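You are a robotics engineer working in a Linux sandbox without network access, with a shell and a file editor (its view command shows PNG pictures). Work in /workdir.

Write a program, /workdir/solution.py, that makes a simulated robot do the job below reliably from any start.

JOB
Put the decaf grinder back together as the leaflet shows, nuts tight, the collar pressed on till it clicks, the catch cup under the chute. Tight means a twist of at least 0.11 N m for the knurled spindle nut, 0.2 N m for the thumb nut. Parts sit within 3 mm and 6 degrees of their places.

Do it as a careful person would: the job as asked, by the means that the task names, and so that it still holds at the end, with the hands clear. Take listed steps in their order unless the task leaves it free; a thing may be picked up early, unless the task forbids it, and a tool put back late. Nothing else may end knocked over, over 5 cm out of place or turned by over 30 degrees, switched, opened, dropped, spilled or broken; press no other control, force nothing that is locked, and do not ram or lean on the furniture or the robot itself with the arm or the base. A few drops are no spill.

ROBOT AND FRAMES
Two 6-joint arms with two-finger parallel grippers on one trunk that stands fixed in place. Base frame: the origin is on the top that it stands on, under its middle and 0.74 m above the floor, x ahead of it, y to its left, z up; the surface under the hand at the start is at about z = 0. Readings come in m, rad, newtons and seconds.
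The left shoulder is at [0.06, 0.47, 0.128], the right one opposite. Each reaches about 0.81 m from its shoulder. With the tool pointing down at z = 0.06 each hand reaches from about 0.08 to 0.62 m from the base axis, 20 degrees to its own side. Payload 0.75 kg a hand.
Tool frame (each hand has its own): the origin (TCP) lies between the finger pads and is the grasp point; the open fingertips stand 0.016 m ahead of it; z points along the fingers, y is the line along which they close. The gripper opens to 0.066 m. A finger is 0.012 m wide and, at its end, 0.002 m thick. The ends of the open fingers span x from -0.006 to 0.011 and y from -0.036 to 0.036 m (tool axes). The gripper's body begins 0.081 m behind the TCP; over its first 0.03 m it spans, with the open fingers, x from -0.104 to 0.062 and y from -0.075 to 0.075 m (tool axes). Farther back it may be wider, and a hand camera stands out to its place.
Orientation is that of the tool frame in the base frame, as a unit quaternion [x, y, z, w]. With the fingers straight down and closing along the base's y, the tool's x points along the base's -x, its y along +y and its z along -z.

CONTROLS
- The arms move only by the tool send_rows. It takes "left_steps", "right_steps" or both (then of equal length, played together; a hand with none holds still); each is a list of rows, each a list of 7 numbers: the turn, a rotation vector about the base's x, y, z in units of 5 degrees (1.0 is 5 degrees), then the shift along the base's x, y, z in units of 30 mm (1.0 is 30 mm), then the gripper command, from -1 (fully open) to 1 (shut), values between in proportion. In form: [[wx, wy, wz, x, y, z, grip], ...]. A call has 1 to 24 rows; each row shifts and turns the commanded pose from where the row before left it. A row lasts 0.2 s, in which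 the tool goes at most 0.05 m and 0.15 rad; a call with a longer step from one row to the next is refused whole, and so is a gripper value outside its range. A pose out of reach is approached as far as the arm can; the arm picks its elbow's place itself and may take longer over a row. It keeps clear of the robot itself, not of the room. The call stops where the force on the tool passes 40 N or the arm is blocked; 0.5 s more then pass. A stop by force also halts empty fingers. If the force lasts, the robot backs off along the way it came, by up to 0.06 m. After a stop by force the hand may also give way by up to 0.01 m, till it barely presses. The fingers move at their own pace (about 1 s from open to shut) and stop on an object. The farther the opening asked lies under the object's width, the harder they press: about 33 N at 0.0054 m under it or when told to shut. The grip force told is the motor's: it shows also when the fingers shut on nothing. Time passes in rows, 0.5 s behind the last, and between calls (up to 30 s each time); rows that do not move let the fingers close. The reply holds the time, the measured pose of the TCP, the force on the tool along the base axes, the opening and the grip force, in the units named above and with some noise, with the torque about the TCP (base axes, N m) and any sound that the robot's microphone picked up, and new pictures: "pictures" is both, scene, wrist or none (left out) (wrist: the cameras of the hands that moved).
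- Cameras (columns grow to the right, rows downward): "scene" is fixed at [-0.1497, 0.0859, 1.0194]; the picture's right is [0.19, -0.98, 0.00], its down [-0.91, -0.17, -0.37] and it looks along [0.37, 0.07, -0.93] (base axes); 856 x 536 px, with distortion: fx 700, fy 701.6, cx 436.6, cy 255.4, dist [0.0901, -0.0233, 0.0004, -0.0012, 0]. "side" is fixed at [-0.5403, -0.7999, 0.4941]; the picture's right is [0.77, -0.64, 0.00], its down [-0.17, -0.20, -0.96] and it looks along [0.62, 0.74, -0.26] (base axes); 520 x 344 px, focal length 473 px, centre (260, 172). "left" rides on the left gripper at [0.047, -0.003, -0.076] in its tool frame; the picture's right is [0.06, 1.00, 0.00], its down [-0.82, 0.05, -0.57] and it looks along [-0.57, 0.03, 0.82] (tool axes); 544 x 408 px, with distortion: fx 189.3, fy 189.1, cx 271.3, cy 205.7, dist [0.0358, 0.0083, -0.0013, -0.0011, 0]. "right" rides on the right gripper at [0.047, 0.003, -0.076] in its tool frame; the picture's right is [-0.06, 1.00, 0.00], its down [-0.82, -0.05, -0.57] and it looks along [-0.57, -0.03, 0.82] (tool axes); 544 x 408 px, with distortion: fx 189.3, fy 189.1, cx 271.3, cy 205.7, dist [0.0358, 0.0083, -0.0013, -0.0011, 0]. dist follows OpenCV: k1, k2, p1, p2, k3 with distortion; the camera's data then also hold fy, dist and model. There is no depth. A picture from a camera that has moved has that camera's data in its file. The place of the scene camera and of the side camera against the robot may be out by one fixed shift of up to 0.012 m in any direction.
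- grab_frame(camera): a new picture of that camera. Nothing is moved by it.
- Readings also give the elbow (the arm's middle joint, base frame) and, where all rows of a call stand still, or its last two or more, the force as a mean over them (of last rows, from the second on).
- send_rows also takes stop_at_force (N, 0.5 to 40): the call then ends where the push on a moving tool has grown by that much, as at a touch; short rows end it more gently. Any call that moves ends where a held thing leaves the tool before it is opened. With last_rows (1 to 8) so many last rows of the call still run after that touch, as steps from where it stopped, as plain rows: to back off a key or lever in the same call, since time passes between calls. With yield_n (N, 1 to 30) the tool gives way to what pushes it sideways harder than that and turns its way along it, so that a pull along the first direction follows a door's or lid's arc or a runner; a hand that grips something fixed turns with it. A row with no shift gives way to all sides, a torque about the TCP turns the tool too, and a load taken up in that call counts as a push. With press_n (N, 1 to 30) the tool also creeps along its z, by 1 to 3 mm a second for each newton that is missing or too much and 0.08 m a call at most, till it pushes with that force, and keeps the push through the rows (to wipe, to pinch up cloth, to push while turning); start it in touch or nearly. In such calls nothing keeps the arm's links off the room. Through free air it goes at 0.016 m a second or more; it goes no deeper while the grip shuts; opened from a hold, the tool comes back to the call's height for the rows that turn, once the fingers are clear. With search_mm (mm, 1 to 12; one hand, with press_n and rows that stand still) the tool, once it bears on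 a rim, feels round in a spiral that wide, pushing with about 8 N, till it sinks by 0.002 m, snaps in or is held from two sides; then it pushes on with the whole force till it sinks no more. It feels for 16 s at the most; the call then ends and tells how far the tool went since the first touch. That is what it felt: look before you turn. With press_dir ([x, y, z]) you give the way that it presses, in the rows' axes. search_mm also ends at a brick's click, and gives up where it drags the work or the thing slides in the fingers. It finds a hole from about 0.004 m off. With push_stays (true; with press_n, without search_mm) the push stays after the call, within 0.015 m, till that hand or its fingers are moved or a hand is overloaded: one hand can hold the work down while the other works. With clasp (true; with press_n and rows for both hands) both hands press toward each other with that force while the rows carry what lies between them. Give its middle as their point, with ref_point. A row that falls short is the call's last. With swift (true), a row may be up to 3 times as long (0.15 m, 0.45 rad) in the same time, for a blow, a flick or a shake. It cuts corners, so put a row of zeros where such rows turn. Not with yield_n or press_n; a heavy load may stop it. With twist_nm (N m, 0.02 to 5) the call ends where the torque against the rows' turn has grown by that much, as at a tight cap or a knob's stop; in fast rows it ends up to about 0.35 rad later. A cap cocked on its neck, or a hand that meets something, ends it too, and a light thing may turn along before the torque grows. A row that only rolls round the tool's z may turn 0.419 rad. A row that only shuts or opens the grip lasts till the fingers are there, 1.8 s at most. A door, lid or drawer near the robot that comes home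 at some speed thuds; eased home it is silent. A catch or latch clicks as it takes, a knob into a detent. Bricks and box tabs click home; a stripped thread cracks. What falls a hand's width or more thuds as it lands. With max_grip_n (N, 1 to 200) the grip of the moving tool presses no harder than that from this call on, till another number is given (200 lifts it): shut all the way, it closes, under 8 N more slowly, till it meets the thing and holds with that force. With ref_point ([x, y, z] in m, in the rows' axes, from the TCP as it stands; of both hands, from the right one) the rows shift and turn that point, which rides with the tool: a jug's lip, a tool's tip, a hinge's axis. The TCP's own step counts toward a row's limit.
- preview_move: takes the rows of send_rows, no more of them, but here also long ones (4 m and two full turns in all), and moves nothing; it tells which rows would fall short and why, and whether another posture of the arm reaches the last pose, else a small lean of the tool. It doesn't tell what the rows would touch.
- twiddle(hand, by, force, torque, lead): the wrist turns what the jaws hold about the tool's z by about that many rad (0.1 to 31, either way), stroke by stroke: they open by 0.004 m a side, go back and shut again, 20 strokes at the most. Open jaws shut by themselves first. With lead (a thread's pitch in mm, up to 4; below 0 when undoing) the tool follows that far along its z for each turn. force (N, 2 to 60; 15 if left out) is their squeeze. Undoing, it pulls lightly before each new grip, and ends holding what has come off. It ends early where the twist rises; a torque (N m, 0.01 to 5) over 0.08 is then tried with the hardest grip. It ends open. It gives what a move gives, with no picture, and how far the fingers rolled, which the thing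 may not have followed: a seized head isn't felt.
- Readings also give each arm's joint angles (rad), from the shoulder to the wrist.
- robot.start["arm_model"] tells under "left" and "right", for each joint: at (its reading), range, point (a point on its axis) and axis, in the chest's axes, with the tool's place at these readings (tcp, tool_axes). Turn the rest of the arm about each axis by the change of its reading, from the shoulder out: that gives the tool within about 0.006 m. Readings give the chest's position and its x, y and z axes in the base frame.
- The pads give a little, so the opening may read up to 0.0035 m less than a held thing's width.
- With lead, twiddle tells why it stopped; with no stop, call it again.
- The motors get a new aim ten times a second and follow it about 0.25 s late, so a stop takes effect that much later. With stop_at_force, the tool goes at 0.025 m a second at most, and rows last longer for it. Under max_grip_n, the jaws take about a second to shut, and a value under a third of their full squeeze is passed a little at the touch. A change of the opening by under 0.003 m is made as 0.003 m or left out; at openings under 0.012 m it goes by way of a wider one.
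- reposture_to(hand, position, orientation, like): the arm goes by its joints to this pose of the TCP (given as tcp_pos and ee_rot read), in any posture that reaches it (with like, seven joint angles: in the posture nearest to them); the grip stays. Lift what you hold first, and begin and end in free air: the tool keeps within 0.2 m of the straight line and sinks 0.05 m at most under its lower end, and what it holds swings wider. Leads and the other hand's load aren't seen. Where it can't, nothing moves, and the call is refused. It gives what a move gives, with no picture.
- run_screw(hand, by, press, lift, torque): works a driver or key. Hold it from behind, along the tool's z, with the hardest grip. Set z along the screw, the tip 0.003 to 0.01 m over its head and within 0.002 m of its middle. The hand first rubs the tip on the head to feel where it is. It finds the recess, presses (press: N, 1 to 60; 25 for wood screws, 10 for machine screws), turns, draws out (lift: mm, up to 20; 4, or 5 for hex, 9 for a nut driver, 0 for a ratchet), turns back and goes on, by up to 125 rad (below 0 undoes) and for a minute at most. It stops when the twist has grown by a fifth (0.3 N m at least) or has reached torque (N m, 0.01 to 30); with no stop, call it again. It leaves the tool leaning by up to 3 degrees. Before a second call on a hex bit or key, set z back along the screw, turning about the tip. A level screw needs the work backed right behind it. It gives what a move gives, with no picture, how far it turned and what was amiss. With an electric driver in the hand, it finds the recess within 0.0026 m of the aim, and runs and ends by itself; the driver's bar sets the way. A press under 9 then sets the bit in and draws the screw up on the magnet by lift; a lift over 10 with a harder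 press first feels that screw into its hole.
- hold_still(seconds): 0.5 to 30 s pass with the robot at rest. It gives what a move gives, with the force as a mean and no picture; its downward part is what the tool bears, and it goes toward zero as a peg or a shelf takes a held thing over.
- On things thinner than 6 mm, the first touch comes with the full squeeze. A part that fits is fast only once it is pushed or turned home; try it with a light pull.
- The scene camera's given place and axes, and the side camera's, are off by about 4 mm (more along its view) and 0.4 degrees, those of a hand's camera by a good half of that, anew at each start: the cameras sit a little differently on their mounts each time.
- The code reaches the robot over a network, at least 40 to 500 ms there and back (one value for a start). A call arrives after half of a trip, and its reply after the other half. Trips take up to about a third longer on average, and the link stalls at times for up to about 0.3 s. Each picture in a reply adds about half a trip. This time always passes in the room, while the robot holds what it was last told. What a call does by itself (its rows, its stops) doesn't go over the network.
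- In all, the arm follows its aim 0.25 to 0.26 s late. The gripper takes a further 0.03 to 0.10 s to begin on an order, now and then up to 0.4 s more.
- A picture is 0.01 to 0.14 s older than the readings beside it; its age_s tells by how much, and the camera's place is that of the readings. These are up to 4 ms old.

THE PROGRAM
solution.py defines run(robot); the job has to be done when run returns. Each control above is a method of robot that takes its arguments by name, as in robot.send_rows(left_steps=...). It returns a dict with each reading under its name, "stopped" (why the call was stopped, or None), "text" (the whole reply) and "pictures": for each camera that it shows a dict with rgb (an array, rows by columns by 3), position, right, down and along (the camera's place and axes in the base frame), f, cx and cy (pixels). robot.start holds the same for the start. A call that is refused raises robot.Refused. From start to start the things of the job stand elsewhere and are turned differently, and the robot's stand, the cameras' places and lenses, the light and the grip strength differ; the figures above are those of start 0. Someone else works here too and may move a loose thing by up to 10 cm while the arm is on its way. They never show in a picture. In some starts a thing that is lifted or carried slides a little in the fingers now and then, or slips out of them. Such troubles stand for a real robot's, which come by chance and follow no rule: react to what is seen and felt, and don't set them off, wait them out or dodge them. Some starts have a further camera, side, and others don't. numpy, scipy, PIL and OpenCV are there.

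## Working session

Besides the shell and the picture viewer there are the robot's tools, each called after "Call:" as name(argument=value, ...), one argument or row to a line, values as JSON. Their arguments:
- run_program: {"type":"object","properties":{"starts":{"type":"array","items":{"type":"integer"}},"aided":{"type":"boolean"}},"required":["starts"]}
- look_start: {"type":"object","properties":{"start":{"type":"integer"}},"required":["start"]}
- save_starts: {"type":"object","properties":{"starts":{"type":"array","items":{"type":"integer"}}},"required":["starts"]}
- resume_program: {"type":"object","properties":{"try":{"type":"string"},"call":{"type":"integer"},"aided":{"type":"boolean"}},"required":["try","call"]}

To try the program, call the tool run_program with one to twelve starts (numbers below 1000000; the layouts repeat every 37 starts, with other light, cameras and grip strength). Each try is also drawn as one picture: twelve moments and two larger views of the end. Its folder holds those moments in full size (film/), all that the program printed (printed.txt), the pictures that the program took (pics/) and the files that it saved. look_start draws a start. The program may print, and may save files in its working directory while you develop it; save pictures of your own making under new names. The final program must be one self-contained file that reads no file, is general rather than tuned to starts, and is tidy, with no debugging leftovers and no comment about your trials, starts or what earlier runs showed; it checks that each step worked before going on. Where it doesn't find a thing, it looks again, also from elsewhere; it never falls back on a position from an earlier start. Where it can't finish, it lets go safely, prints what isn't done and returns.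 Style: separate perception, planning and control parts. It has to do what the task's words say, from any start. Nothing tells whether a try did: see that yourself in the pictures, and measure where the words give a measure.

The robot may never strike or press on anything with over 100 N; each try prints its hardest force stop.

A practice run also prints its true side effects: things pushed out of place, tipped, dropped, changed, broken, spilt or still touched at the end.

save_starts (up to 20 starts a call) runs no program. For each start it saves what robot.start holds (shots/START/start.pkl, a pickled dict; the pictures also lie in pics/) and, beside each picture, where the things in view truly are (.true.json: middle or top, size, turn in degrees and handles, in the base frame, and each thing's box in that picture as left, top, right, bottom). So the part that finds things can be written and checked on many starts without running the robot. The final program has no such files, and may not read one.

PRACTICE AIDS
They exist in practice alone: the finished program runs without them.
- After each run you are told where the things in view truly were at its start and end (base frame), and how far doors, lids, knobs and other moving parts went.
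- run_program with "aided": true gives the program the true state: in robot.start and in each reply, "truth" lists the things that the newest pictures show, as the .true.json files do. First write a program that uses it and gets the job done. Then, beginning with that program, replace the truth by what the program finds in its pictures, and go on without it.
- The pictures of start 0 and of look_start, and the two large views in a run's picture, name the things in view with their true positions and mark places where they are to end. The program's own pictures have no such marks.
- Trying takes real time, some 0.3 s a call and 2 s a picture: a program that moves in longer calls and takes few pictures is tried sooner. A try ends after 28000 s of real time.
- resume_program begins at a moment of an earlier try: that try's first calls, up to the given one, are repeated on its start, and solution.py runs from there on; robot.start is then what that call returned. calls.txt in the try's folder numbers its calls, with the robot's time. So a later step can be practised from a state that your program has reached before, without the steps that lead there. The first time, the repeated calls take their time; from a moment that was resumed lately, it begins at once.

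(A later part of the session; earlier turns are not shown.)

```bash
cd /workdir; cat src/m_arm.py; cat src/z_run.py dev/h.py dev/r.py
```

```text
# ======================================================================================================================
# Control: one arm
# ======================================================================================================================

class Lag:
    """A Kalman filter for how far an aim must lead each joint: a sag, plus play in the way that it turns.

    Both have a fixed part, and a part that grows with the lever of the hand's weight about that joint.
    """
    FIRST = np.array([[0, 0, 2.8, 0], [9, 75, 8, 22], [0, 0, 6, 0], [0, 0, 2.5, 0], [-1, 0, 4, 0], [0, 0, 2.8, 0]]) * 1e-3
    SPREAD = np.array([[2, 0, 1, 0], [8, 20, 3, 8], [8, 30, 2, 5], [2, 30, 1, 0], [4, 30, 1, 5], [2, 0, 1, 0]]) * 1e-3
    JOINT_SCATTER, TOOL_SCATTER = 0.001, np.array([0.002] * 3 + [0.0005] * 3)

    def __init__(self, side):
        self.side = side
        self.state, self.doubt = self.FIRST.flatten(), np.diag(self.SPREAD.flatten() ** 2)

    def _terms(self, joints, way):
        tool, twists = joint_twists(self.side, joints)
        levers = tool[2, :3] @ (twists[3:] + np.cross(twists[:3].T, [0, 0, -HAND / 2]).T)
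        return block_diag(*np.c_[np.ones(6), levers, way, way * np.abs(levers)])

    def lead(self, joints, way):
        return self._terms(joints, way) @ self.state

    def learn(self, joints, way, lead, known, travel):
        """Takes in the lead of the joints that are known to have turned, after a move of some length."""
        drift = self.SPREAD * [0, 0, min(0.03 + 0.4 * travel, 0.3), 0]
        drift[:, 0] = 0.0007 + min(0.01 * travel, 0.003)
        self.doubt += np.diag(drift.flatten() ** 2)
        terms = self._terms(joints, way)[known]
        scatter = (np.linalg.pinv(joint_twists(self.side, joints)[1]) * self.TOOL_SCATTER)[known]
        variance = terms @ self.doubt @ terms.T + scatter @ scatter.T + self.JOINT_SCATTER ** 2 * np.eye(len(terms))
        gain = self.doubt @ terms.T @ np.linalg.inv(variance)
        self.state += gain @ (lead[known] - terms @ self.state)
        self.doubt -= gain @ terms @ self.doubt


class Arm:
    """Moves one arm to true poses. Its joints stick, so each command leads its joint in the way that it is to turn."""
    ROW_SHIFT, ROW_TURN = 0.04, 0.125
    LEVERS = np.array([0.04, 0.04, 0.02, 1.0, 1.0, 0.5])
    STIFFNESS = np.array([280.0, 280.0, 280.0, 60.0, 60.0, 25.0])
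    TURNING_BACK = np.array([0.0, 0.9, 0.4, 0.0, 0.0, 0.0]) * MM

    def __init__(self, robot, side):
        self.robot, self.side, self.rig, self.lag = robot, side, ArmRig(side), Lag(side)
        self.heard = ""
        self._read(robot.start)
        self.aim, self.way, self.anchored = self.joints.copy(), np.zeros(6), False
        self.grip = -1.0
        self.camera_offset = self.reading[:3, 3] - self._tool_in(robot.start["pictures"][side])[:3, 3]

    def _read(self, reply):
        self.reply = reply
        self.reading = pose(Rotation.from_quat(reply[self.side + "_ee_rot"]).as_rotvec(), reply[self.side + "_tcp_pos"])
        self.joints = np.delete(reply[self.side + "_joint angles"], 2)
        tool, twists = joint_twists(self.side, self.joints)
        self.joints += np.linalg.pinv(twists[3:]) @ twist_between(tool, self.reading)[3:]
        self.opening = reply[self.side + "_opening"]
        self.force = np.array(reply[self.side + "_wrist_force"])
        self.twist = -self.reading[:3, 2] @ reply[self.side + "_wrist_torque"]
        self.heard += reply.get("heard") or ""

    def _tool_in(self, picture):
        return given_pose(picture) @ inverse(camera_mount(self.side))

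    @property
    def tool(self):
        return self.rig.tool(self.joints)

    def view(self):
        picture = self.robot.grab_frame(camera=self.side)["pictures"][self.side]
        self.joints = backward(self.side, pose(shift=self.camera_offset) @ self._tool_in(picture))
        view = View(picture, self.rig, self.joints)
        view.screens = [(FINGER_SOLID, inverse(self.rig.mount()) @ frame) for frame in finger_poses(self.opening)]
        return view

    def _rows(self, aims, most_turn=0.148, most_shift=0.049):
        rows, last = [], forward(self.side, self.aim)
        for aim in aims:
            now = forward(self.side, aim)
            turn, shift = turn_of(now[:3, :3] @ last[:3, :3].T), now[:3, 3] - last[:3, 3]
            count = 1 + int(max(np.linalg.norm(turn) / most_turn, np.linalg.norm(shift) / most_shift))
            rows += [[*map(float, np.r_[turn / np.radians(5), shift / 0.03] / count), float(self.grip)]] * count
            last = now
        return rows

    def send(self, aims, most_turn=0.148, **options):
        """Sends joint aims, one to a row. Tells whether the robot stopped short."""
        rows = self._rows(aims, most_turn)
        for first in range(0, len(rows), 24):
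            self._read(self.robot.send_rows(**{self.side + "_steps": rows[first:first + 24]}, pictures="none", **options))
            if self.reply["stopped"] or "out of reach" in self.reply["text"]:
                slipped = "left the tool" in (self.reply["stopped"] or "")
                self.anchor()
                if slipped:
                    raise Slipped(f"a part has slipped out of the {self.side} hand")
                return True
        self.aim = np.array(aims[-1])
        return False

    def anchor(self):
        """Rows only shift the robot's aim; this sets it outright, to where it holds the arm as it stands."""
        self.way = np.zeros(6)
        self.aim = self.joints + self.lag.lead(self.joints, self.way)
        tool = forward(self.side, self.aim)
        try:
            self._read(self.robot.reposture_to(hand=self.side, position=tool[:3, 3].tolist(),
                                               orientation=Rotation.from_matrix(tool[:3, :3]).as_quat().tolist(),
                                               like=self.reply[self.side + "_joint angles"]))
            self.anchored = True
        except self.robot.Refused:
            self.anchored = False

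    def can_reach(self, course):
        """Whether the robot would let the arm go through these joint readings."""
        stops = np.array(course)[np.unique(np.linspace(0, len(course) - 1, 12).astype(int))]
        reply = self.robot.preview_move(**{self.side + "_steps": self._rows(stops, np.inf, np.inf)})
        return "every row is in reach" in reply["text"]

    def follow(self, course, learn=True, **options):
        """Goes through joint readings, one to a row. With learn, the arm must end in free air."""
        start, rest, run = self.joints, self.joints, np.zeros(6)
        aims, aim = [], self.aim
        for joints in course:
            turning = np.abs(joints - rest) > np.where((joints - rest) * self.way < 0, 8e-4, 1e-6)
            way = np.where(turning, np.sign(joints - rest), self.way)
            if not aims and (way != self.way).any():
                aims.append(np.where(way != self.way, rest + self.lag.lead(rest, way), aim))
            run = np.where(way == self.way, run, 0) + np.abs(joints - rest) * turning
            self.way, rest = way, np.where(turning, joints, rest)
            aim = np.where(turning, joints + self.lag.lead(joints, way), aim)
            aims.append(aim)
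        stopped = self.send(aims, **options)
        if learn and self.anchored and not stopped:
            self.lag.learn(self.joints, self.way, self.aim - self.joints, run > 8e-4, np.abs(self.joints - start).max())
        return stopped

    def travel(self, course, pace=1.0, **options):
        """Goes through close-set joint readings at a share of full speed, easing in and out."""
        course = np.array([self.joints, *course])
        tools = [forward(self.side, joints) for joints in course]
        steps = np.array([twist_between(*pair) for pair in zip(tools, tools[1:])])
        lengths = np.maximum(np.linalg.norm(steps[:, :3], axis=1) / self.ROW_TURN, np.linalg.norm(steps[:, 3:], axis=1) / self.ROW_SHIFT)
        marks = np.r_[0, np.cumsum(lengths / pace + 1e-9)]
        stations = [marks[-1]]
        while (stride := min(1, 0.12 + 0.8 * (marks[-1] - stations[-1]), 0.4 + 0.4 * stations[-1])) < stations[-1]:
            stations.append(stations[-1] - stride)
        return self.follow(np.array([np.interp(stations[::-1], marks, column) for column in course.T]).T, **options)

    def glide(self, tool, pace=0.5, **options):
        """Goes straight to a true pose."""
        start = self.tool
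        twist = twist_between(start, tool)
        return self.travel([self.rig.joints(start @ twisted(share * twist)) for share in np.linspace(0, 1, 11)[1:]], pace, **options)

    def miss(self, tool):
        return np.linalg.norm(twist_between(self.tool, tool) * self.LEVERS)

    def step(self, tool, **options):
        """A short move to a true pose. The sticky joints turn back only where the others cannot make up for them."""
        twists = joint_twists(self.side, self.joints + self.rig.value[:6])[1] * self.LEVERS[:, None]
        miss = twist_between(self.tool, tool) * self.LEVERS

        def cost(change):
            return np.linalg.norm(miss - twists @ change) + self.TURNING_BACK @ (change * self.way < 0)

        choices = [twists * [1, shoulder, elbow, 1, 1, 1] for shoulder, elbow in product((0, 1), repeat=2)]
        change = min((np.linalg.solve(used.T @ used + 0.012 ** 2 * np.eye(6), used.T @ miss) for used in choices), key=cost)
        shares = np.linspace(0, 1, 3 + int(np.linalg.norm(miss) / 0.003))[1:]
        return self.follow([self.joints + change * share for share in shares], **options)

    def settle(self, tool, **options):
        """Trims a true pose that is nearly reached."""
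        for _ in range(4):
            if self.miss(tool) > 0.0006:
                self.step(tool, **options)

    def sink_to(self, tool, tolerance=0.0006, slack=0.0015, tries=9):
        """Comes down to a true pose in ever shorter steps, which trim the rest. It may end too low by slack."""
        for _ in range(tries):
            above = self.tool[2, 3] - tool[2, 3]
            if -slack < above < 0.6 * slack and self.miss(lifted(tool, above)) < tolerance:
                break
            self.step(lifted(tool, 0.3 * above if above > 0.003 else above if -slack < above < 0 else 0.0))
        return self.miss(tool)

    def feel(self, shift, stride=0.002, give=0.003):
        """Shifts the aim in short steps, till the tool stays behind by give. Tells whether it went the whole way.

        Nothing is trimmed on the way, so that what the tool meets can guide it.
        """
        start, joints, length = self.tool, self.joints, np.linalg.norm(shift)
        change = self.rig.joints(pose(shift=shift) @ start) - joints
        moving = (change * self.way > 0) | (np.abs(change) > 0.003)
        rest = self.aim - self.lag.lead(joints, self.way)
        self.way, lags = np.where(moving, np.sign(change), self.way), [0.0]
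        for share in np.linspace(0, 1, 1 + int(np.ceil(length / stride - 0.01)))[1:]:
            change = moving * (self.rig.joints(pose(shift=share * shift) @ start) - joints)
            stopped = self.send([rest + change + self.lag.lead(joints + change, self.way)])
            lags.append(share * length - (self.tool - start)[:3, 3] @ shift / length)
            if stopped or lags[-1] > give and lags[-2] > give - 0.9 * stride:
                return False
        return True

    def push(self, force, rest):
        """Loads the joints, from an aim at which they rest, so that the tool pushes with a force and no torque."""
        tool, twists = joint_twists(self.side, self.joints)
        return self.send([rest + twists[3:].T @ tool[:3, :3].T @ force / self.STIFFNESS])

    def is_held_down(self):
        """Pulls up lightly, and tells whether the tool stays."""
        self.anchor()
        height = self.tool[2, 3]
        self.send([self.aim] * 12, press_n=2.5, press_dir=[0.0, 0.0, 1.0])
        stays = self.tool[2, 3] < height + 0.003
        self.anchor()
        return stays

    def roll(self, angle, fast=False, **options):
        """Turns the last joint alone."""
        self.way[5] = np.sign(angle)
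        angles = np.linspace(0, angle, 2 + int(abs(angle) / (0.4 if fast else 0.145)))[1:]
        return self.send(self.aim + np.outer(angles, np.eye(6)[5]), 0.41, **options)

    def open_to(self, opening):
        self.grip = float(np.clip(1 - 2 * opening / FULL_OPENING, -1, 1))
        self.send([self.aim])


class NutRunner:
    """Runs a nut down its post with one hand, stroke by stroke, and tightens it.

    arc: the yaws between which the hand, with this lean, is free to roll clockwise.
    locate: a function that measures the motor's pose, given the height of the nut.
    """

    def __init__(self, arm, step, lean, arc, locate):
        self.arm, self.step, self.lean, self.arc, self.locate = arm, step, lean, arc, locate
        self.motor = None
        self.turned, self.needed = 0.0, 2 * np.pi * (step.start - step.seat) / step.PITCH
        self.idle_twists = [0.05]

    @property
    def yaw(self):
        return np.mean(self.arc) + wrapped(heading(-self.arm.tool[:3, 0]) - np.mean(self.arc))

    @property
    def idle(self):
        """The twist that the joint's own friction shows."""
        return np.clip(np.median(self.idle_twists), 0.04, 0.14)

    def swing(self, angle, fast=False, **options):
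        """Turns the hand by its last joint alone if that points at the nut, else by all joints about the post."""
        arm, post = self.arm, self.motor @ self.step.at(0)
        tool, yaw = arm.tool, self.yaw
        upright_over_post = np.hypot(*tool[:2, 2]) < 0.05 and gap(tool[:3, 3], post[:3, 3]) < 0.0022
        if upright_over_post or self.lean and self.turned:
            stopped = arm.roll(angle, fast, **options)
        else:
            angles = np.linspace(0, angle, 2 + int(abs(angle) / arm.ROW_TURN))[1:]
            course = [arm.rig.joints(post @ upright(yaw=each) @ inverse(post) @ tool) for each in angles]
            stopped = arm.follow(course, learn=False, **options)
        if arm.grip == 1:
            self.turned += yaw - self.yaw
        return stopped

    def engage(self, motor, last_yaw):
        """Gives the nut its first stroke, as it was brought. Tells whether the thread has taken it."""
        self.motor, self.turned = motor, 0.0
        self.swing(-((self.yaw - last_yaw) % (2 * np.pi)), twist_nm=0.15)
        return self.arm.is_held_down()

    def _grasp(self, yaw):
        return nut_grasp(self.step, self.motor, yaw, 0.0, self.lean)

    def regrip(self, look):
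        """Opens, turns back, and takes the nut anew. Where the hand is far off, it comes down afresh from above."""
        arm, step = self.arm, self.step
        tolerance, slack = (0.0018, 0.003) if self.lean else (0.0009, 0.0018)
        for tries in range(4):
            arm.open_to(release_width(step.kind))
            afresh = tries or np.linalg.norm(twist_between(arm.tool, self._grasp(self.yaw))[:2]) > 0.07
            if afresh:
                arm.glide(lifted(self._grasp(self.yaw), 0.02), pace=0.3)
            self.swing(self.arc[0] - self.yaw, fast=True)
            if look or afresh:
                self.motor = self.locate(max(step.seat, step.start - step.PITCH * self.turned / (2 * np.pi)))
            if arm.sink_to(self._grasp(self.arc[0]), tolerance, slack, tries=7 if afresh else 5) < 0.004:
                arm.open_to(0.0)
            if abs(arm.opening - step.kind.width) < 0.004:
                return
        raise Stuck(f"the fingers do not find the {step.kind.name} on its post")

    def stroke(self):
        """Turns the nut as far as the hand can, fast while its seat is far. Tells whether it met resistance."""
        free = min(self.yaw - self.arc[1], self.needed - 2.5 - self.turned)
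        stopped = free > 0.3 and self.swing(-free, fast=True, twist_nm=0.15)
        if not stopped and self.yaw > self.arc[1] + 0.3:
            stopped = self.swing(self.arc[1] - self.yaw, twist_nm=0.1)
        if stopped or self.turned > self.needed - 4 and self.arm.twist > self.idle + 0.2:
            return True
        self.idle_twists.append(self.arm.twist)
        return False

    def wring(self, wanted):
        """Turns on by little steps, till the twist is as wanted or the fingers slide. Returns the highest twist."""
        arm = self.arm
        start, twists = arm.tool[:3, 3], [0.0]
        while len(twists) < 16 and self.yaw > self.arc[1] and gap(arm.tool[:3, 3], start) < 0.002 and twists[-1] < wanted:
            if self.swing(-0.05):
                break
            twists.append(arm.twist - self.idle)
        self.last = twists
        return max(twists)

    def run(self):
        """Ends with the nut tight and still in the fingers."""
        step, firm_tries, look = self.step, 0, True
        for count in range(40):
            self.regrip(look or count % 3 == 0)
            before, twist = self.turned, 0.0
            try:
                look = self.stroke()
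                if look and (self.turned > self.needed - 4 or self.turned < before + 0.6):
                    twist = self.wring(step.twist + 0.1)
            except Slipped:
                look = True
            firm_tries += twist > step.twist + 0.04
            if twist > step.twist + 0.1 and not self.lean or firm_tries == 2:
                return
            if self.turned > self.needed + 15:
                break
        raise Stuck(f"the {step.kind.name} does not get tight")


def run(robot):
    job = Job(robot)
    for part in (job.do, job.clear_away):
        try:
            part()
        except (Stuck, Mishap, robot.Refused) as trouble:
            print(f"Stopped: {trouble}.")
    left = [step.kind.name for step in STEPS if step not in job.bench.fitted]
    print(f"Not fitted: {', '.join(left)}." if left else "The grinder is back together.")
# ---- dev harness
import pickle,time,traceback,inspect,builtins
np.set_printoptions(precision=2,suppress=True,linewidth=200)
BYNAME={k.name:k for k in KINDS}
_LOG=None
def log(*a):
    global _LOG
    _LOG=_LOG or open('log.txt','w');builtins.print(*a,file=_LOG,flush=True)
def print(*a): log('##',*a);builtins.print(*a)
class Log:
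    def __init__(s,robot,start):
        s.r=robot;s.start=start;s.Refused=robot.Refused;s.truth={};s.n=0;s.trace=[];s.note(start);s.keys=set(start)
    def note(s,r):
        for n in {t['name'] for t in r.get('truth') or []}: s.truth[n]=[dict(t,call=s.n) for t in r['truth'] if t['name']==n]
    def __getattr__(s,k):
        def f(**kw):
            r=getattr(s.r,k)(**kw);s.n+=1;s.note(r);s.last=r
            s.trace.append((s.n,k,kw,{a:b for a,b in r.items() if a not in('pictures','text','truth')}))
            if k=='preview_move' and 'every row is in reach' not in r['text']: log('   preview:',r['text'][20:120].replace('\n',' '))
            if k in('send_rows','reposture_to'):
                new={a:r[a] for a in set(r)-s.keys if 'mean force' not in a and 'allow' not in a and 'so far' not in a}
                new={a:b for a,b in new.items() if 'torque' not in str(b)}
                if new or r['stopped'] and 'torque' not in r['stopped']: log('   call',s.n,str(new)[:170],r['stopped'])
            return r
        return f
class DevJob(Job):
    def __init__(s,robot,start=None):
        s.r=Log(robot,start or robot.start);super().__init__(s.r);s.rec=[];s.t0=time.time();s.marks={};s.hook();s.now=''
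    def hook(s):
        for a in s.arms.values():
            def f(course,a=a,**k):
                q0=a.joints;r=Arm.follow(a,course,**k)
                s.r.trace[-1][3]['lag']=dict(side=a.side,q0=q0,q=a.joints,aim=a.aim,way=a.way.copy(),goal=course[-1],ok=k.get('learn',True) and a.anchored and not r,by=inspect.stack(0)[1].function);return r
            def v(a=a):
                w=Arm.view(a);s.keep(a.side,inspect.stack(0)[1].function,w.posture,a.opening,a.rig.value.copy());return w
            a.follow=f;a.view=v
    def keep(s,cam,tag,q,opening=None,rig=None):
        p=dict(s.r.last['pictures'][cam]);p['jpg']=cv2.imencode('.jpg',p.pop('rgb'),[cv2.IMWRITE_JPEG_QUALITY,97,cv2.IMWRITE_JPEG_SAMPLING_FACTOR,cv2.IMWRITE_JPEG_SAMPLING_FACTOR_444])[1]
        s.rec.append(dict(tag=tag+' '+(s.load.kind.name if s.load else s.now),hand=cam,pic=p,q=q,opening=opening,truth=dict(s.r.truth),rig=rig,call=s.r.n,tour=s.tours,
            held=s.load and s.load.taken.copy(),motor=s.bench.motor and s.bench.motor.value.copy(),fitted=len(s.bench.fitted)))
    def tru(s,kind,near=None):
        L=s.r.truth.get(kind.name)
        if not L:return ''
        m=s.r.truth['grinder motor'][0];t=min(L,key=lambda t:gap(t['centre'],m['centre'] if near is None else near))
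        loc=carry(inverse(upright(*m['centre'][:2],0,np.radians(m['yaw']))),t['centre'])*1000
        return f"TRUE {t['centre'][:2]} local {loc[:2].round(1)} z {t['foot_top_z']} tilt {t['tilt']} yaw {t['yaw']} (age {s.r.n-t['call']})"
    def look_at_load(s,*a):
        v=super().look_at_load(*a);l=s.bench.last
        log(f'  {s.r.n} load q {l[0]:.2f} {l[1]:.2f} px {l[2]:.1f} {(l[3]*1000).round(0)}',s.load.arm.opening,'SLID' if s.load.slid else '',s.tru(s.load.kind,s.load.place[:3,3]) if l[2]>2 else '');return v
    def motor_near(s,view,step):
        b=s.bench.motor.pose();m=super().motor_near(view,step);l=s.bench.last
        log(f'  {s.r.n} motor q {l[0]:.2f} share {l[1]:.2f} moved {(twist_between(b@step.at(step.entry),m@step.at(step.entry))[2:]*1000).round(1)}');return m
    def lower(s,step,goal):
        r=super().lower(step,goal);log(f'  {s.r.n} lower {r} foot {s.load.place[2,3]*1000:.1f} goal {goal*1000:.1f} F {s.load.arm.force}');return r
    def pick(s,plan,thing):
        log(f'  {s.r.n} plan',plan.arm.side,f'cost {plan.cost:.1f} yaw {plan.yaw:.2f} tilt {plan.tilt} lift {plan.lift} skew {plan.skew}',None if plan.relay is None else plan.relay[:2,3],f'TURN {plan.kind.angle:.2f}->{(plan.turned[0] if plan.turned else plan.kind).angle:.2f}' if plan.kind.angle else '','at',thing.spot.value*1000,[t['centre'] for t in s.r.truth.get(thing.kind.name,[])]);super().pick(plan,thing)
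    def sight(s,arm,thing):
        try: super().sight(arm,thing)
        finally:
            if s.bench.last<.55: log(f'  {s.r.n} sight q {s.bench.last:.2f}',thing.spot.value*1000,[t['centre'] for t in s.r.truth.get(thing.kind.name,[])])
    def close_on(s,plan,thing):
        r=super().close_on(plan,thing)
        if not r: log(f'  {s.r.n} close_on failed')
        return r
    def recover(s,m):
        r=super().recover(m)
        if isinstance(m,Slipped):
            s.r.grab_frame(camera='scene');s.keep('scene','slip',None);log('   SLIP',s.r.truth.get(s.now))
        return r
    def look_round(s):
        super().look_round();s.r.grab_frame(camera='scene');s.keep('scene','after',None)
        log(f'  {s.r.n} stock',' '.join(f"{t.kind.name.split()[-1][:4]} {getattr(t,'score',0):.2f}"+(f"/{min(gap(t.spot.value,u['centre']) for u in s.r.truth[t.kind.name])*1000:.0f}" if t.kind.name in s.r.truth else '') for t in s.bench.things),len(s.bench.things),'of',13-len(s.bench.fitted))
        for k in KINDS:
            for t in s.r.truth.get(k.name,[]):
                if t['tilt']>8: log('   TIPPED',t)
    def examine(s,thing):
        part,spot=thing.kind.part,thing.spot;n=len(s.rec);r=super().examine(thing);L=s.r.truth.get(part.name,[]);t=min(L,key=lambda t:gap(t['centre'],spot.value)) if L else None;seen=[]
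        for e,q,f,sp in s.bench.last:
            key=(round(np.degrees(f.angle)),round(np.degrees(sp.value[2])/30) if f.period else 0)
            if key not in [k for k,_ in seen]: seen.append((key,f'{key[0]}@{np.degrees(sp.value[2]):.0f}:{e:.0f}/{q:.2f}'))
        for x in s.rec[n:]: x['lead']=(part.name,spot.value.copy(),spot.floor,s.r.n)
        log(f'  {s.r.n} examine {part.name} {r} views {len(s.rec)-n}',*[x for _,x in seen[:4]],'TRUE',t and (t['tilt'],t['yaw'],round(gap(t['centre'],(s.bench.things[-1].spot if r else spot).value)*1000),s.r.n-t['call']));return r
    def inspect(s,step):
        n=len(s.rec);r=super().inspect(step);s.r.grab_frame(camera='scene')
        log(f'  {s.r.n} inspect views {len(s.rec)-n}',s.rec[-1]['hand'],np.array(s.bench.last),'says local',None if r is None else step.place*1000-(s.bench.motor.pose()[:3,:3].T@r)[:2]*1000,s.tru(step.kind));return r
    def put_in_place(s,step):
        super().put_in_place(step);log(f'  {s.r.n} fitted',s.tru(step.kind,carry(s.bench.motor.pose(),[*step.place,0])))
    def fit(s,step):
        s.now=step.kind.name;log(f'== {step.kind.name} call {s.r.n} real {time.time()-s.t0:.0f}s');s.mark(STEPS.index(step));super().fit(step)
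    def mark(s,i):
        if s.tours: s.marks[i]=(s.r.n,pickle.dumps(dict(rigs={h:a.rig.value for h,a in s.arms.items()},lag={h:(a.lag.state,a.lag.doubt) for h,a in s.arms.items()},motor=s.bench.motor.value,leaflet=s.bench.leaflet,clutter=[c.points for c in s.bench.clutter],
            things=[(t.kind.name,t.spot.value) for t in s.bench.things],grip={h:a.grip for h,a in s.arms.items()})))
    def restore(s,O,i):
        for h,a in s.arms.items():
            a.rig.value=O['rigs'][h].copy();a.lag.state,a.lag.doubt=O['lag'][h];a.grip=O['grip'][h];a.rig.guess=a.rig.value.copy();a.rig.spread=a.rig.spread*.05
        b=s.bench;b.motor=Spot(*O['motor'],.001,.005);b.leaflet=O['leaflet'];b.things=[Thing(BYNAME[n],Spot(*v)) for n,v in O['things']];b.clutter=[Solid(c) for c in O['clutter']];s.tours=1
        for st in STEPS[:i]: b.add_fitted(st)
        s.r.keys|=set(s.r.start)
    def save(s):
        pickle.dump(dict(rec=s.rec,trace=s.r.trace,marks=s.marks,spot=s.bench.motor and s.bench.motor.value,rigs={h:a.rig.value for h,a in s.arms.items()}),open('rec.pkl','wb'));print('calls',s.r.n,f'real {time.time()-s.t0:.0f}s')
def _wrap(name,fmt):
    old=getattr(NutRunner,name)
    def f(s,*a,**k):
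        t=time.time();r=old(s,*a,**k);log(f'   {s.arm.robot.n} {name}',fmt(s,r),f'{time.time()-t:.0f}s');return r
    setattr(NutRunner,name,f)
_wrap('stroke',lambda s,r:f'{s.turned:.1f} twist {s.arm.twist:.2f} {r}')
_wrap('wring',lambda s,r:f'{np.array(s.last)} {s.arm.opening}')
_wrap('engage',lambda s,r:f'{r} rise {1000*(s.arm.robot.trace[-2][3]["left_tcp_pos"][2]-s.arm.robot.trace[-3][3]["left_tcp_pos"][2]):.1f} turned {s.turned:.1f} arc {np.array(s.arc)}')
def dev_run(robot,cls=DevJob,old=None,i=0,steps=None):
    st=None
    if old:
        O=pickle.loads(pickle.load(open(f'/workdir/runs/{old}/rec.pkl','rb'))['marks'][i][1])
        st=robot.send_rows(left_steps=[[0]*6+[O['grip']['left']]],right_steps=[[0]*6+[O['grip']['right']]],pictures='both')
    j=cls(robot,st)
    def work():
        if old:
            j.restore(O,i)
            for step in STEPS[i:steps]: j.fit(step)
        else: j.do()
    for part in (work,j.clear_away):
        try: part()
        except (Stuck,Mishap) as e: print('Stopped:',e)
        except Exception: log(traceback.format_exc());print(traceback.format_exc()[-300:])
    print('fitted',len(j.bench.fitted));j.save()
def run(robot): dev_run(robot)
```

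```bash
cd /workdir; head -c 29000 src/p_job.py
```

```text
# ======================================================================================================================
# Control: both arms at the bench
# ======================================================================================================================

@dataclass
class Load:
    """A part in a hand: the tool's pose where it took the part, and the part's pose in the tool frame then and now."""
    arm: Arm
    kind: Kind
    tilt: float
    origin: np.ndarray
    taken: np.ndarray
    held: np.ndarray
    slid: bool = False

    @property
    def place(self):
        return self.arm.tool @ self.held

    def tool_for(self, place):
        return place @ inverse(self.held)

    def points(self):
        return carry(self.held, self.kind.corners)


class Hands:
    """Looks round the bench, takes parts up and sets them down. One arm works while the other rests."""

    def __init__(self, robot):
        self.robot = robot
        self.arms = {side: Arm(robot, side) for side in SIDES}
        self.bench = Bench()
        self.planner = Planner(self.bench, self.arms)
        self.scene_rig = FixedRig()
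        self.tours, self.close_views = 0, []
        self.load, self.failed = None, []

    def bulk(self, arm):
        """The widest opening that a hand has on its next move, and the corners of what it holds."""
        cargo = self.load.points() if self.load and self.load.arm is arm else None
        return max(arm.opening, (1 - arm.grip) * FULL_OPENING / 2), cargo

    def can_go(self, arm, first, then):
        """Whether a free route leads to a pose, and the robot agrees to it and to the way on to a second pose."""
        self.rest(self.planner.other(arm))
        course = self.planner.room(arm, other_rests=False).route(first, *self.bulk(arm))
        return course is not None and arm.can_reach([*course, arm.rig.joints(then)])

    def move(self, arm, tool):
        """Takes an arm along a free route to a pose."""
        for _ in range(3):
            if not arm.anchored:
                arm.anchor()
            room = self.planner.room(arm, other_rests=False)
            course = room.route(tool, *self.bulk(arm))
            if course is not None and not arm.travel(course):
                return
            arm.glide(room.way_out(*self.bulk(arm)))
        raise Mishap(f"the {arm.side} arm finds no free route")

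    def rest(self, arm):
        if np.linalg.norm(arm.tool[:3, 3] - rest_pose(arm.side)[:3, 3]) > 0.04:
            self.move(arm, rest_pose(arm.side))

    def go(self, arm, tool):
        self.rest(self.planner.other(arm))
        self.move(arm, tool)

    def rise_and_rest(self):
        for arm in self.arms.values():
            arm.anchor()
            if arm.tool[2, 3] < 0.22:
                arm.glide(lifted(arm.tool, 0.26 - arm.tool[2, 3]), pace=1.0)
        for side in SIDES[::-1]:
            self.rest(self.arms[side])

    def find_motor(self):
        """Finds the motor with a hand's camera. The scene camera may show where to look."""
        picture = self.robot.grab_frame(camera="scene")["pictures"]["scene"]
        scene = View(picture, self.scene_rig, given_pose(picture))
        self.bench.find_motor(scene)
        for number, arm in product(range(2), self.arms.values()):
            arm.grip = -1.0
            for tool in self.planner.tour(arm, number):
                self.go(arm, tool)
                if self.bench.find_motor(arm.view()):
                    self.bench.sight_motor(scene)
                    return
        if self.bench.motor is None:
            raise Stuck("the grinder's motor is not to be found")

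    def tour(self, side):
        """Takes a hand's camera over the bench. Returns its views, and whether they show the motor in its place."""
        arm, views, sightings = self.arms[side], [], 0
        arm.grip = -1.0
        for tool in self.planner.tour(arm, self.tours):
            self.go(arm, tool)
            views.append(arm.view())
            if self.tours == 0 and len(views) < 3:
                self.bench.sight_fingers(views[-1], arm.opening)
            sightings += self.bench.sight_motor(views[-1]) is not None
        return views, sightings > 1

    def look_round(self):
        """Finds out where the hands truly are, and where the parts stand."""
        in_place = self.tours > 0
        if in_place:
            self.bench.motor_touched()
            left_views, in_place = self.tour("left")
        if not in_place:
            self.find_motor()
            left_views, in_place = self.tour("left")
        right_views, seen_from_right = self.tour("right")
        if not in_place or not (seen_from_right or self.tours):
            raise Mishap("the hands' cameras do not find the motor")
        views, self.close_views = self.close_views + left_views + right_views, []
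        self.tours += 1
        wanted = [step.kind for step in STEPS if step not in self.bench.fitted]
        for part, leads in self.bench.take_stock(views, wanted).items():
            missing = wanted.count(part)
            while leads and missing:
                missing -= self.examine(Thing(part, leads.pop(0)))

    def examine(self, thing):
        """Looks from several sides for a part that is thought to lie somewhere. Tells whether it does."""
        views = []
        for arm, tool in self.planner.peeks(thing):
            arm.grip = -1.0
            self.go(arm, tool)
            views.append(arm.view())
        return self.bench.identify(views, thing)

    def sight(self, arm, thing):
        view = arm.view()
        if not self.bench.sight_thing(view, thing):
            self.close_views = [view]
            raise Mishap(f"the {thing.kind.name} is not where it was seen")

    def choose(self, step, thing):
        """The easiest plan for a part that the robot agrees to, and if possible none that has failed before.

        Where there is none, a close look may show that there is room after all.
        """
        plans = self.planner.plans(step, thing)
        plans.sort(key=lambda plan: plan.cost + 5 * sum(map(plan.resembles, self.failed)))
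        refused = []
        for plan in plans:
            arm = plan.arm
            if len(refused) > 30 or (arm, plan.yaw, plan.tilt, plan.lift) in refused:
                continue
            refused.append((arm, plan.yaw, plan.tilt, plan.lift))
            arm.grip = 1 - 2 * open_width(plan.kind) / FULL_OPENING
            if self.can_go(arm, plan.lookout(thing.spot.pose()), plan.grasp(thing.spot.pose())):
                return plan
        if thing.measured or not (peeks := self.planner.peeks(thing)):
            raise Mishap(f"no hand can get at the {thing.kind.name}")
        self.go(*peeks[0])
        self.sight(peeks[0][0], thing)
        return self.choose(step, thing)

    def approach(self, step, thing):
        """Brings a hand over a part and measures it there. Returns the plan for taking it."""
        kind = thing.kind
        for _ in range(3):
            plan = self.choose(step, thing)
            arm, before = plan.arm, thing.spot.value.copy()
            self.go(arm, plan.lookout(thing.spot.pose()))
            self.sight(arm, thing)
            turn = wrapped(thing.spot.value[2] - before[2], kind.period) if kind.period else 0.0
            plan.yaw += turn
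            cost = self.planner.room(arm, thing).cost([plan.grasp(thing.spot.pose())], open_width(kind))
            if abs(turn) < 0.15 and cost < plan.cost + 6:
                return plan
        raise Mishap(f"there is no room to take the {kind.name}")

    def close_on(self, plan, thing):
        """Comes down round a part, with a last look on the way, and shuts the fingers. Tells whether they hold it."""
        arm, kind = plan.arm, thing.kind
        arm.glide(withdrawn(plan.grasp(thing.spot.pose()), rise(kind) - 0.02))
        self.sight(arm, thing)
        if kind.period:
            plan.yaw += wrapped(thing.spot.value[2] + plan.skew - plan.yaw, kind.period)
        grasp, tolerance = plan.grasp(thing.spot.pose()), 0.0008 if kind.radius < 0.02 else 0.0014
        arm.sink_to(withdrawn(grasp, rise(kind) - 0.026), tolerance=0.0015, slack=0.003)
        if kind.height - kind.tip > 0.015:
            arm.glide(withdrawn(grasp, 0.006), pace=0.3)
        if arm.sink_to(grasp, tolerance, slack=1.3 * tolerance) < 2.5 * tolerance:
            arm.open_to(0.0)
        if -0.005 < arm.opening - kind.width < 0.003:
            return True
        arm.open_to(open_width(kind))
        arm.glide(withdrawn(arm.tool, rise(kind)))
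        return False

    def pick(self, plan, thing):
        arm, kind = plan.arm, thing.kind
        if not any(self.close_on(plan, thing) for _ in range(3)):
            self.failed.append(plan)
            raise Mishap(f"the fingers did not get hold of the {kind.name}")
        held = inverse(arm.tool) @ thing.spot.pose()
        held = pose((held[1, 2] / held[2, 2], 0, 0)) @ held
        held[1, 3] = 0.0
        if plan.turned:
            kind, held = plan.turned[0], held @ plan.turned[1]
        self.bench.things.remove(thing)
        self.load = Load(arm, kind, plan.tilt, arm.tool, held, held)
        arm.glide(withdrawn(lifted(arm.tool, 0.008), 0.022))
        self.check_hold()

    def check_hold(self):
        if self.load.arm.opening < self.load.kind.width - 0.008:
            raise Slipped(f"the {self.load.kind.name} has slipped out of the fingers")

    def look_at_load(self, proof=GOOD_FIT):
        """Measures how the part lies in the fingers. Returns the view."""
        load = self.load
        self.check_hold()
        view = load.arm.view()
        load.held, moved = self.bench.sight_load(view, load.kind, load.taken, proof)
        change = twist_between(load.taken, load.held)
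        load.slid = moved and (np.hypot(*change[:2]) > 0.08 or np.linalg.norm(change[3:]) > 0.005)
        view.screens += [(solid, inverse(load.arm.rig.mount()) @ load.held) for solid in load.kind.solids]
        return view

    def let_go(self, arm, kind, height):
        """Opens the fingers, and draws the hand back till they are this far above where they were."""
        arm.anchor()
        if self.load:
            self.check_hold()
        arm.open_to(release_width(kind))
        self.load = None
        arm.glide(arm.tool @ upright(z=height / min(arm.tool[2, 2], -0.7)))

    def set_down(self, wished=None):
        """Stands the part on the table, at the wished place if that is free, else at another."""
        load, arm, kind = self.load, self.load.arm, self.load.kind
        places = self.planner.parkings(arm, kind, load.held, wished)[:60]
        place = next((each for each in places if self.can_go(arm, *map(load.tool_for, parking_path(each)))), None)
        if place is None:
            raise Mishap(f"there is no place to set the {kind.name} down")
        self.go(arm, load.tool_for(lifted(place, HOVER)))
        self.look_at_load()
        clear = 0.012 if load.slid else 0.005
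        arm.sink_to(load.tool_for(lifted(place, clear)), tolerance=0.002, slack=0.002)
        arm.feel((clear + 0.012) * DOWN, give=0.002)
        standing = Thing(kind, Spot(*load.place[:2, 3], heading(load.place[:, 0])))
        self.let_go(arm, kind, rise(kind))
        self.bench.things.append(standing)

    def put_back(self):
        """Lets the part down where it was taken, or failing that where it is, till it rests on something."""
        load, arm = self.load, self.load.arm
        with suppress(Mishap):
            self.move(arm, lifted(load.origin, HOVER))
        self.check_hold()
        arm.feel(arm.tool[2, 3] * DOWN, stride=0.003)
        self.let_go(arm, load.kind, rise(load.kind))

    def fetch(self, step):
        """Gets the step's part into the hand that is to fit it."""
        for _ in range(5):
            things = [thing for thing in self.bench.things if thing.kind.part is step.kind]
            if not things:
                self.bench.lost.setdefault(step.kind)
                raise Mishap(f"the {step.kind.name} is not to be seen")
            thing = min(things, key=lambda thing: thing.kind.angle + gap(thing.spot.value, SHOULDER["left"]))
            plan = self.approach(step, thing)
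            self.pick(plan, thing)
            if plan.relay is None:
                return
            self.set_down(plan.relay)
            if plan.kind is not step.kind and not self.examine(self.bench.things.pop()):
                raise Mishap(f"the {step.kind.name} is not where it was set down")
        raise Mishap(f"the {step.kind.name} cannot be brought into reach")


# ======================================================================================================================
# The job
# ======================================================================================================================

class Job(Hands):
    """Goes through the leaflet's steps."""
    NUDGES = [*circle(1.1 * MM, count=6)[[0, 3, 1, 4, 2, 5], :2], *circle(2.2 * MM, count=8)[[0, 4, 2, 6, 1, 5, 3, 7], :2]]
    TRIES = 9
    nudges = None

    def motor_near(self, view, step):
        """The motor's upright pose, such that the step's place is where this view has it."""
        self.bench.motor_touched()
        seen = self.bench.sight_motor(view)
        if seen is None:
            return self.bench.motor.pose()
        entry = step.at(step.entry)
        return upright(*carry(seen, entry[:3, 3]), heading(seen[:, 0])) @ inverse(entry)

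    def take_aim(self, step):
        """Measures the part in the fingers and the motor in one picture. Returns the motor's pose."""
        view = self.look_at_load()
        if self.load.slid:
            raise Mishap(f"the {step.kind.name} has slid in the fingers")
        return self.motor_near(view, step)

    def present(self, step):
        """Holds the part over its place. Returns the turn about its own axis with which it is to go there."""
        load = self.load
        cost, yaw = self.planner.fitting(self.planner.room(load.arm), step, load.held, load.tilt)
        if cost == np.inf:
            raise Mishap(f"the {step.kind.name} cannot be fitted as it is held")
        self.go(load.arm, load.tool_for(self.bench.motor.pose() @ step.path()[0] @ upright(yaw=yaw)))
        return upright(yaw=yaw)

    def lower(self, step, goal):
        """Lets the part down from its entry till it rests. Tells whether its foot has come to the height goal."""
        load, arm = self.load, self.load.arm

        def down_to(height):
            return (load.place[2, 3] - height) * DOWN

        free = arm.feel(down_to(max(step.entry - 0.008, goal - 0.006)))
        if free and step.entry - goal > 0.02:
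            arm.glide(pose(shift=down_to(goal + 0.006)) @ arm.tool, pace=0.25, learn=False)
        if free:
            arm.feel(down_to(goal - 0.008))
        self.look_at_load(SURE_FIT)
        if load.slid and (load.place[2, 2] < np.cos(0.1) or load.place[2, 3] > goal + 0.003):
            raise Mishap(f"the {step.kind.name} has slid in the fingers")
        return load.place[2, 3] < goal + min(0.0045, 0.0018 + 0.17 * (step.entry - goal))

    def insert(self, step, turn, goal, takes=None):
        """Puts the part down to the height goal, and tries beside its place where it meets a rim.

        takes: a further test of each try, as a function of the motor's pose.
        """
        load, arm = self.load, self.load.arm
        motor = self.take_aim(step)
        for number, nudge in enumerate([(0, 0), (0, 0), *islice(self.nudges, 6)]):
            def tool_at(height):
                return load.tool_for(motor @ upright(*nudge) @ step.at(height) @ turn)

            arm.glide(tool_at(step.entry + 0.009), pace=0.3)
            if number < 2 or number % 3 == 0:
                motor = self.take_aim(step)
            arm.sink_to(tool_at(step.entry + 0.003))
            if self.lower(step, goal) and (takes is None or takes(motor)):
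                return
            arm.glide(lifted(arm.tool, max(0.002, step.entry + 0.007 - load.place[2, 3])), pace=0.25)
        raise Mishap(f"the {step.kind.name} does not go into its place")

    def screw(self, step, turn):
        arm = self.load.arm
        room, lean = self.planner.room(arm), self.planner.lean(arm, step)

        def locate(height):
            self.bench.shape.cover(step, height)
            return self.motor_near(arm.view(), step)

        def takes(motor):
            engaged.append(runner.engage(motor, last_yaw))
            if engaged == [False, False]:
                self.load.kind = fallen(step.kind, np.pi)
                raise Mishap(f"the thread does not take the {step.kind.name} this way up")
            return engaged[-1]

        runner = NutRunner(arm, step, lean, self.planner.arc(room, step, 0.0, lean), locate)
        last_yaw, engaged = self.planner.arc(room, step, self.load.tilt)[1], []
        self.insert(step, turn, step.start, takes)
        self.load = None
        runner.run()

    def press(self, step, turn):
        """Sets the part on, and presses it ever harder till it clicks."""
        arm = self.load.arm
        arm.heard = ""
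        self.insert(step, turn, step.seat + 0.003)
        arm.anchor()
        rest = arm.joints + arm.lag.lead(arm.joints, np.array([0, 1, 1, 0, 0, 0]))
        for force in np.arange(6, 36, 3):
            if "snap" in arm.heard or "click" in arm.heard:
                return
            if arm.push(force * DOWN, rest):
                break
        if not arm.is_held_down():
            raise Mishap(f"the {step.kind.name} has not clicked")

    def slide(self, step, turn):
        """Slides the part in just above its floor, trims its place by eye, and lets it down."""
        load, arm = self.load, self.load.arm
        *_, outside, inside = (place @ turn for place in step.path())
        motor = self.take_aim(step)
        arm.glide(load.tool_for(motor @ lifted(outside, 0.02)), pace=0.4)
        motor = self.take_aim(step)
        arm.sink_to(load.tool_for(motor @ outside), slack=0.001)
        motor = self.take_aim(step)
        arm.glide(load.tool_for(motor @ upright(y=-0.005) @ inside), pace=0.2, learn=False)
        for _ in range(5):
            arm.step(load.tool_for(motor @ inside), learn=False)
            motor = self.take_aim(step)
            if gap(load.place[:3, 3], (motor @ inside)[:3, 3]) < 0.0012:
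                break
        arm.feel((load.place[2, 3] - step.seat + 0.004) * DOWN, stride=0.001, give=0.0015)
        if gap(load.place[:3, 3], (motor @ inside)[:3, 3]) > 0.0025:
            raise Mishap(f"the {step.kind.name} does not go into its place")

    def inspect(self, step):
        """Looks from above at a part on the motor. Returns the shift that it still needs, or None if that does not show."""
        place = carry(self.bench.motor.pose(), [*step.place, 0])
        for arm, tool in self.planner.peeks(Thing(step.kind, Spot(*place[:2], floor=0.07))):
            self.go(arm, tool)
            self.bench.motor_touched()
            if (shift := self.bench.sight_fitted(arm.view(), step)) is not None:
                return shift
        return None

    def trim(self, step, arm, grasp):
        """Takes a part that was slid in again, from the pose in which it was let go, till it is seen to stand right."""
        for _ in range(3):
            clear, grip = arm.tool, arm.grip
            shift = self.inspect(step)
            if shift is None or np.linalg.norm(shift) < 0.0015:
                return
            arm.grip = grip
            self.go(arm, clear)
            arm.glide(grasp @ upright(z=-0.004), pace=0.3)
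            arm.settle(grasp)
            arm.open_to(0.0)
            with suppress(Slipped):
                arm.settle(pose(shift=shift) @ lifted(grasp, 0.0015), learn=False)
                arm.feel(0.005 * DOWN, stride=0.001, give=0.0015)
            grasp = arm.tool
            self.let_go(arm, step.kind, clearing(step.kind))

    def back_out(self, step):
        """Takes the part back to where it hovered."""
        load, hover = self.load, self.bench.motor.pose() @ step.path()[0]
        shift = hover[:3, 3] - load.place[:3, 3]
        if isinstance(step, Sliding):
            load.arm.glide(pose(shift=shift * [1, 1, 0]) @ lifted(load.arm.tool, 0.001), pace=0.25)
        load.arm.glide(lifted(load.arm.tool, max(0.002, shift[2])), pace=0.3)

    def put_in_place(self, step):
        arm, turn = self.load.arm, self.present(step)
        try:
            if isinstance(step, Sliding):
                self.slide(step, turn)
            elif isinstance(step, Screwing):
                self.screw(step, turn)
            elif isinstance(step, Clicking):
                self.press(step, turn)
            else:
                self.insert(step, turn, step.seat)
        except Mishap:
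            if self.load:
                self.back_out(step)
            raise
        grasp = arm.tool
        self.let_go(arm, step.kind, clearing(step.kind))
        self.bench.add_fitted(step)
        if isinstance(step, Sliding):
            with suppress(Mishap):
                self.trim(step, arm, grasp)

    def recover(self, mishap):
        """Empties the hands after a mishap. Tells whether the bench is still as it is known."""
        load = self.load
        if load is None:
            return False
        if not isinstance(mishap, Slipped):
            with suppress(Mishap):
                self.set_down()
                if load.kind.period is None or load.kind is load.kind.part:
                    return True
            with suppress(Slipped):
                if self.load:
                    self.check_hold()
                    self.put_back()
        self.bench.lost[load.kind.part], self.load = load.place[:2, 3], None
        return False

    def fit(self, step):
        known, self.nudges, self.failed = self.tours > 0, cycle(self.NUDGES), []
        for _ in range(self.TRIES):
            try:
                if not known:
                    self.look_round()
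                self.fetch(step)
                self.put_in_place(step)
                return
            except Mishap as mishap:
                print(f"Trying again: {mishap}.")
                known = self.recover(mishap)
        raise Stuck(f"the {step.kind.name} could not be fitted")

    def clear_away(self):
        """Sets down what is still held, and takes both hands away from the work."""
        if self.load:
            self.recover(None)
        for arm in self.arms.values():
            if arm.grip == 1:
                arm.open_to(min(arm.opening + 0.01, FULL_OPENING))
            self.rest(arm)

    def do(self):
        self.rise_and_rest()
        for step in STEPS:
            self.fit(step)
```

```bash
cd /workdir; tail -c +29001 src/p_job.py
```

```text
(no output)
```

```bash
cd /workdir; cp -r src /tmp/src_bak6; grep -n "\.last\b\|\.score\b" src/*.py; awk 'length>120 {print FILENAME": "FNR": "length}' src/*.py | wc -l; awk 'length>120 {print FILENAME": "FNR": "length}' src/*.py | tr '\n' ';'; python3 -m pyflakes --version; python3 -m pycodestyle --version; python3 --version; cat /tmp/ed.py; ls runs | tail -12
```

```text
src/f_overhead.py:118:        self.last = score
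src/g_bench.py:53:            self.last = fit.quality
src/g_bench.py:74:                self.things[-1].score = score
src/g_bench.py:122:        self.last = sorted(options, key=lambda option: -option[0])
src/g_bench.py:143:        self.last = fit.quality, fit.share
src/g_bench.py:158:        self.last = fit.quality, fit.share
src/g_bench.py:183:        self.last = fit.quality
src/g_bench.py:201:        self.last = near.quality, far.quality, shift, twist_between(guess, far.place)
src/m_arm.py:317:        self.last = twists
43
src/b_robot.py: 61: 122;src/b_robot.py: 107: 125;src/c_grinder.py: 106: 121;src/c_grinder.py: 114: 121;src/c_grinder.py: 240: 125;src/d_fit.py: 14: 121;src/d_fit.py: 82: 123;src/d_fit.py: 95: 128;src/d_fit.py: 133: 125;src/e_survey.py: 118: 126;src/f_overhead.py: 34: 128;src/f_overhead.py: 50: 122;src/f_overhead.py: 91: 125;src/f_overhead.py: 102: 123;src/f_overhead.py: 128: 121;src/g_bench.py: 52: 134;src/g_bench.py: 69: 126;src/g_bench.py: 71: 129;src/g_bench.py: 84: 123;src/g_bench.py: 180: 124;src/k_plan.py: 55: 122;src/k_plan.py: 59: 121;src/k_plan.py: 110: 135;src/k_plan.py: 202: 125;src/k_plan.py: 214: 125;src/k_plan.py: 256: 124;src/k_plan.py: 273: 133;src/k_plan.py: 276: 121;src/k_plan.py: 295: 122;src/k_plan.py: 310: 122;src/k_plan.py: 345: 121;src/k_plan.py: 358: 132;src/k_plan.py: 369: 122;src/k_plan.py: 388: 125;src/k_plan.py: 398: 121;src/m_arm.py: 12: 122;src/m_arm.py: 95: 122;src/m_arm.py: 147: 137;src/m_arm.py: 158: 133;src/m_arm.py: 172: 124;src/m_arm.py: 313: 122;src/p_job.py: 286: 123;src/p_job.py: 408: 124;Python 3.13.15
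def sub(f,a,b):
    p='/workdir/src/'+f+'.py';s=open(p).read();assert s.count(a)==1,(f,s.count(a),a[:60]);open(p,'w').write(s.replace(a,b))
043_start131
043_start134
043_start136
043_start139
043_start15
043_start16
043_start30
043_start31
043_start32
043_start33
044_start16
045_start49
python3.13: No module named pyflakes
python3.13: No module named pycodestyle
```

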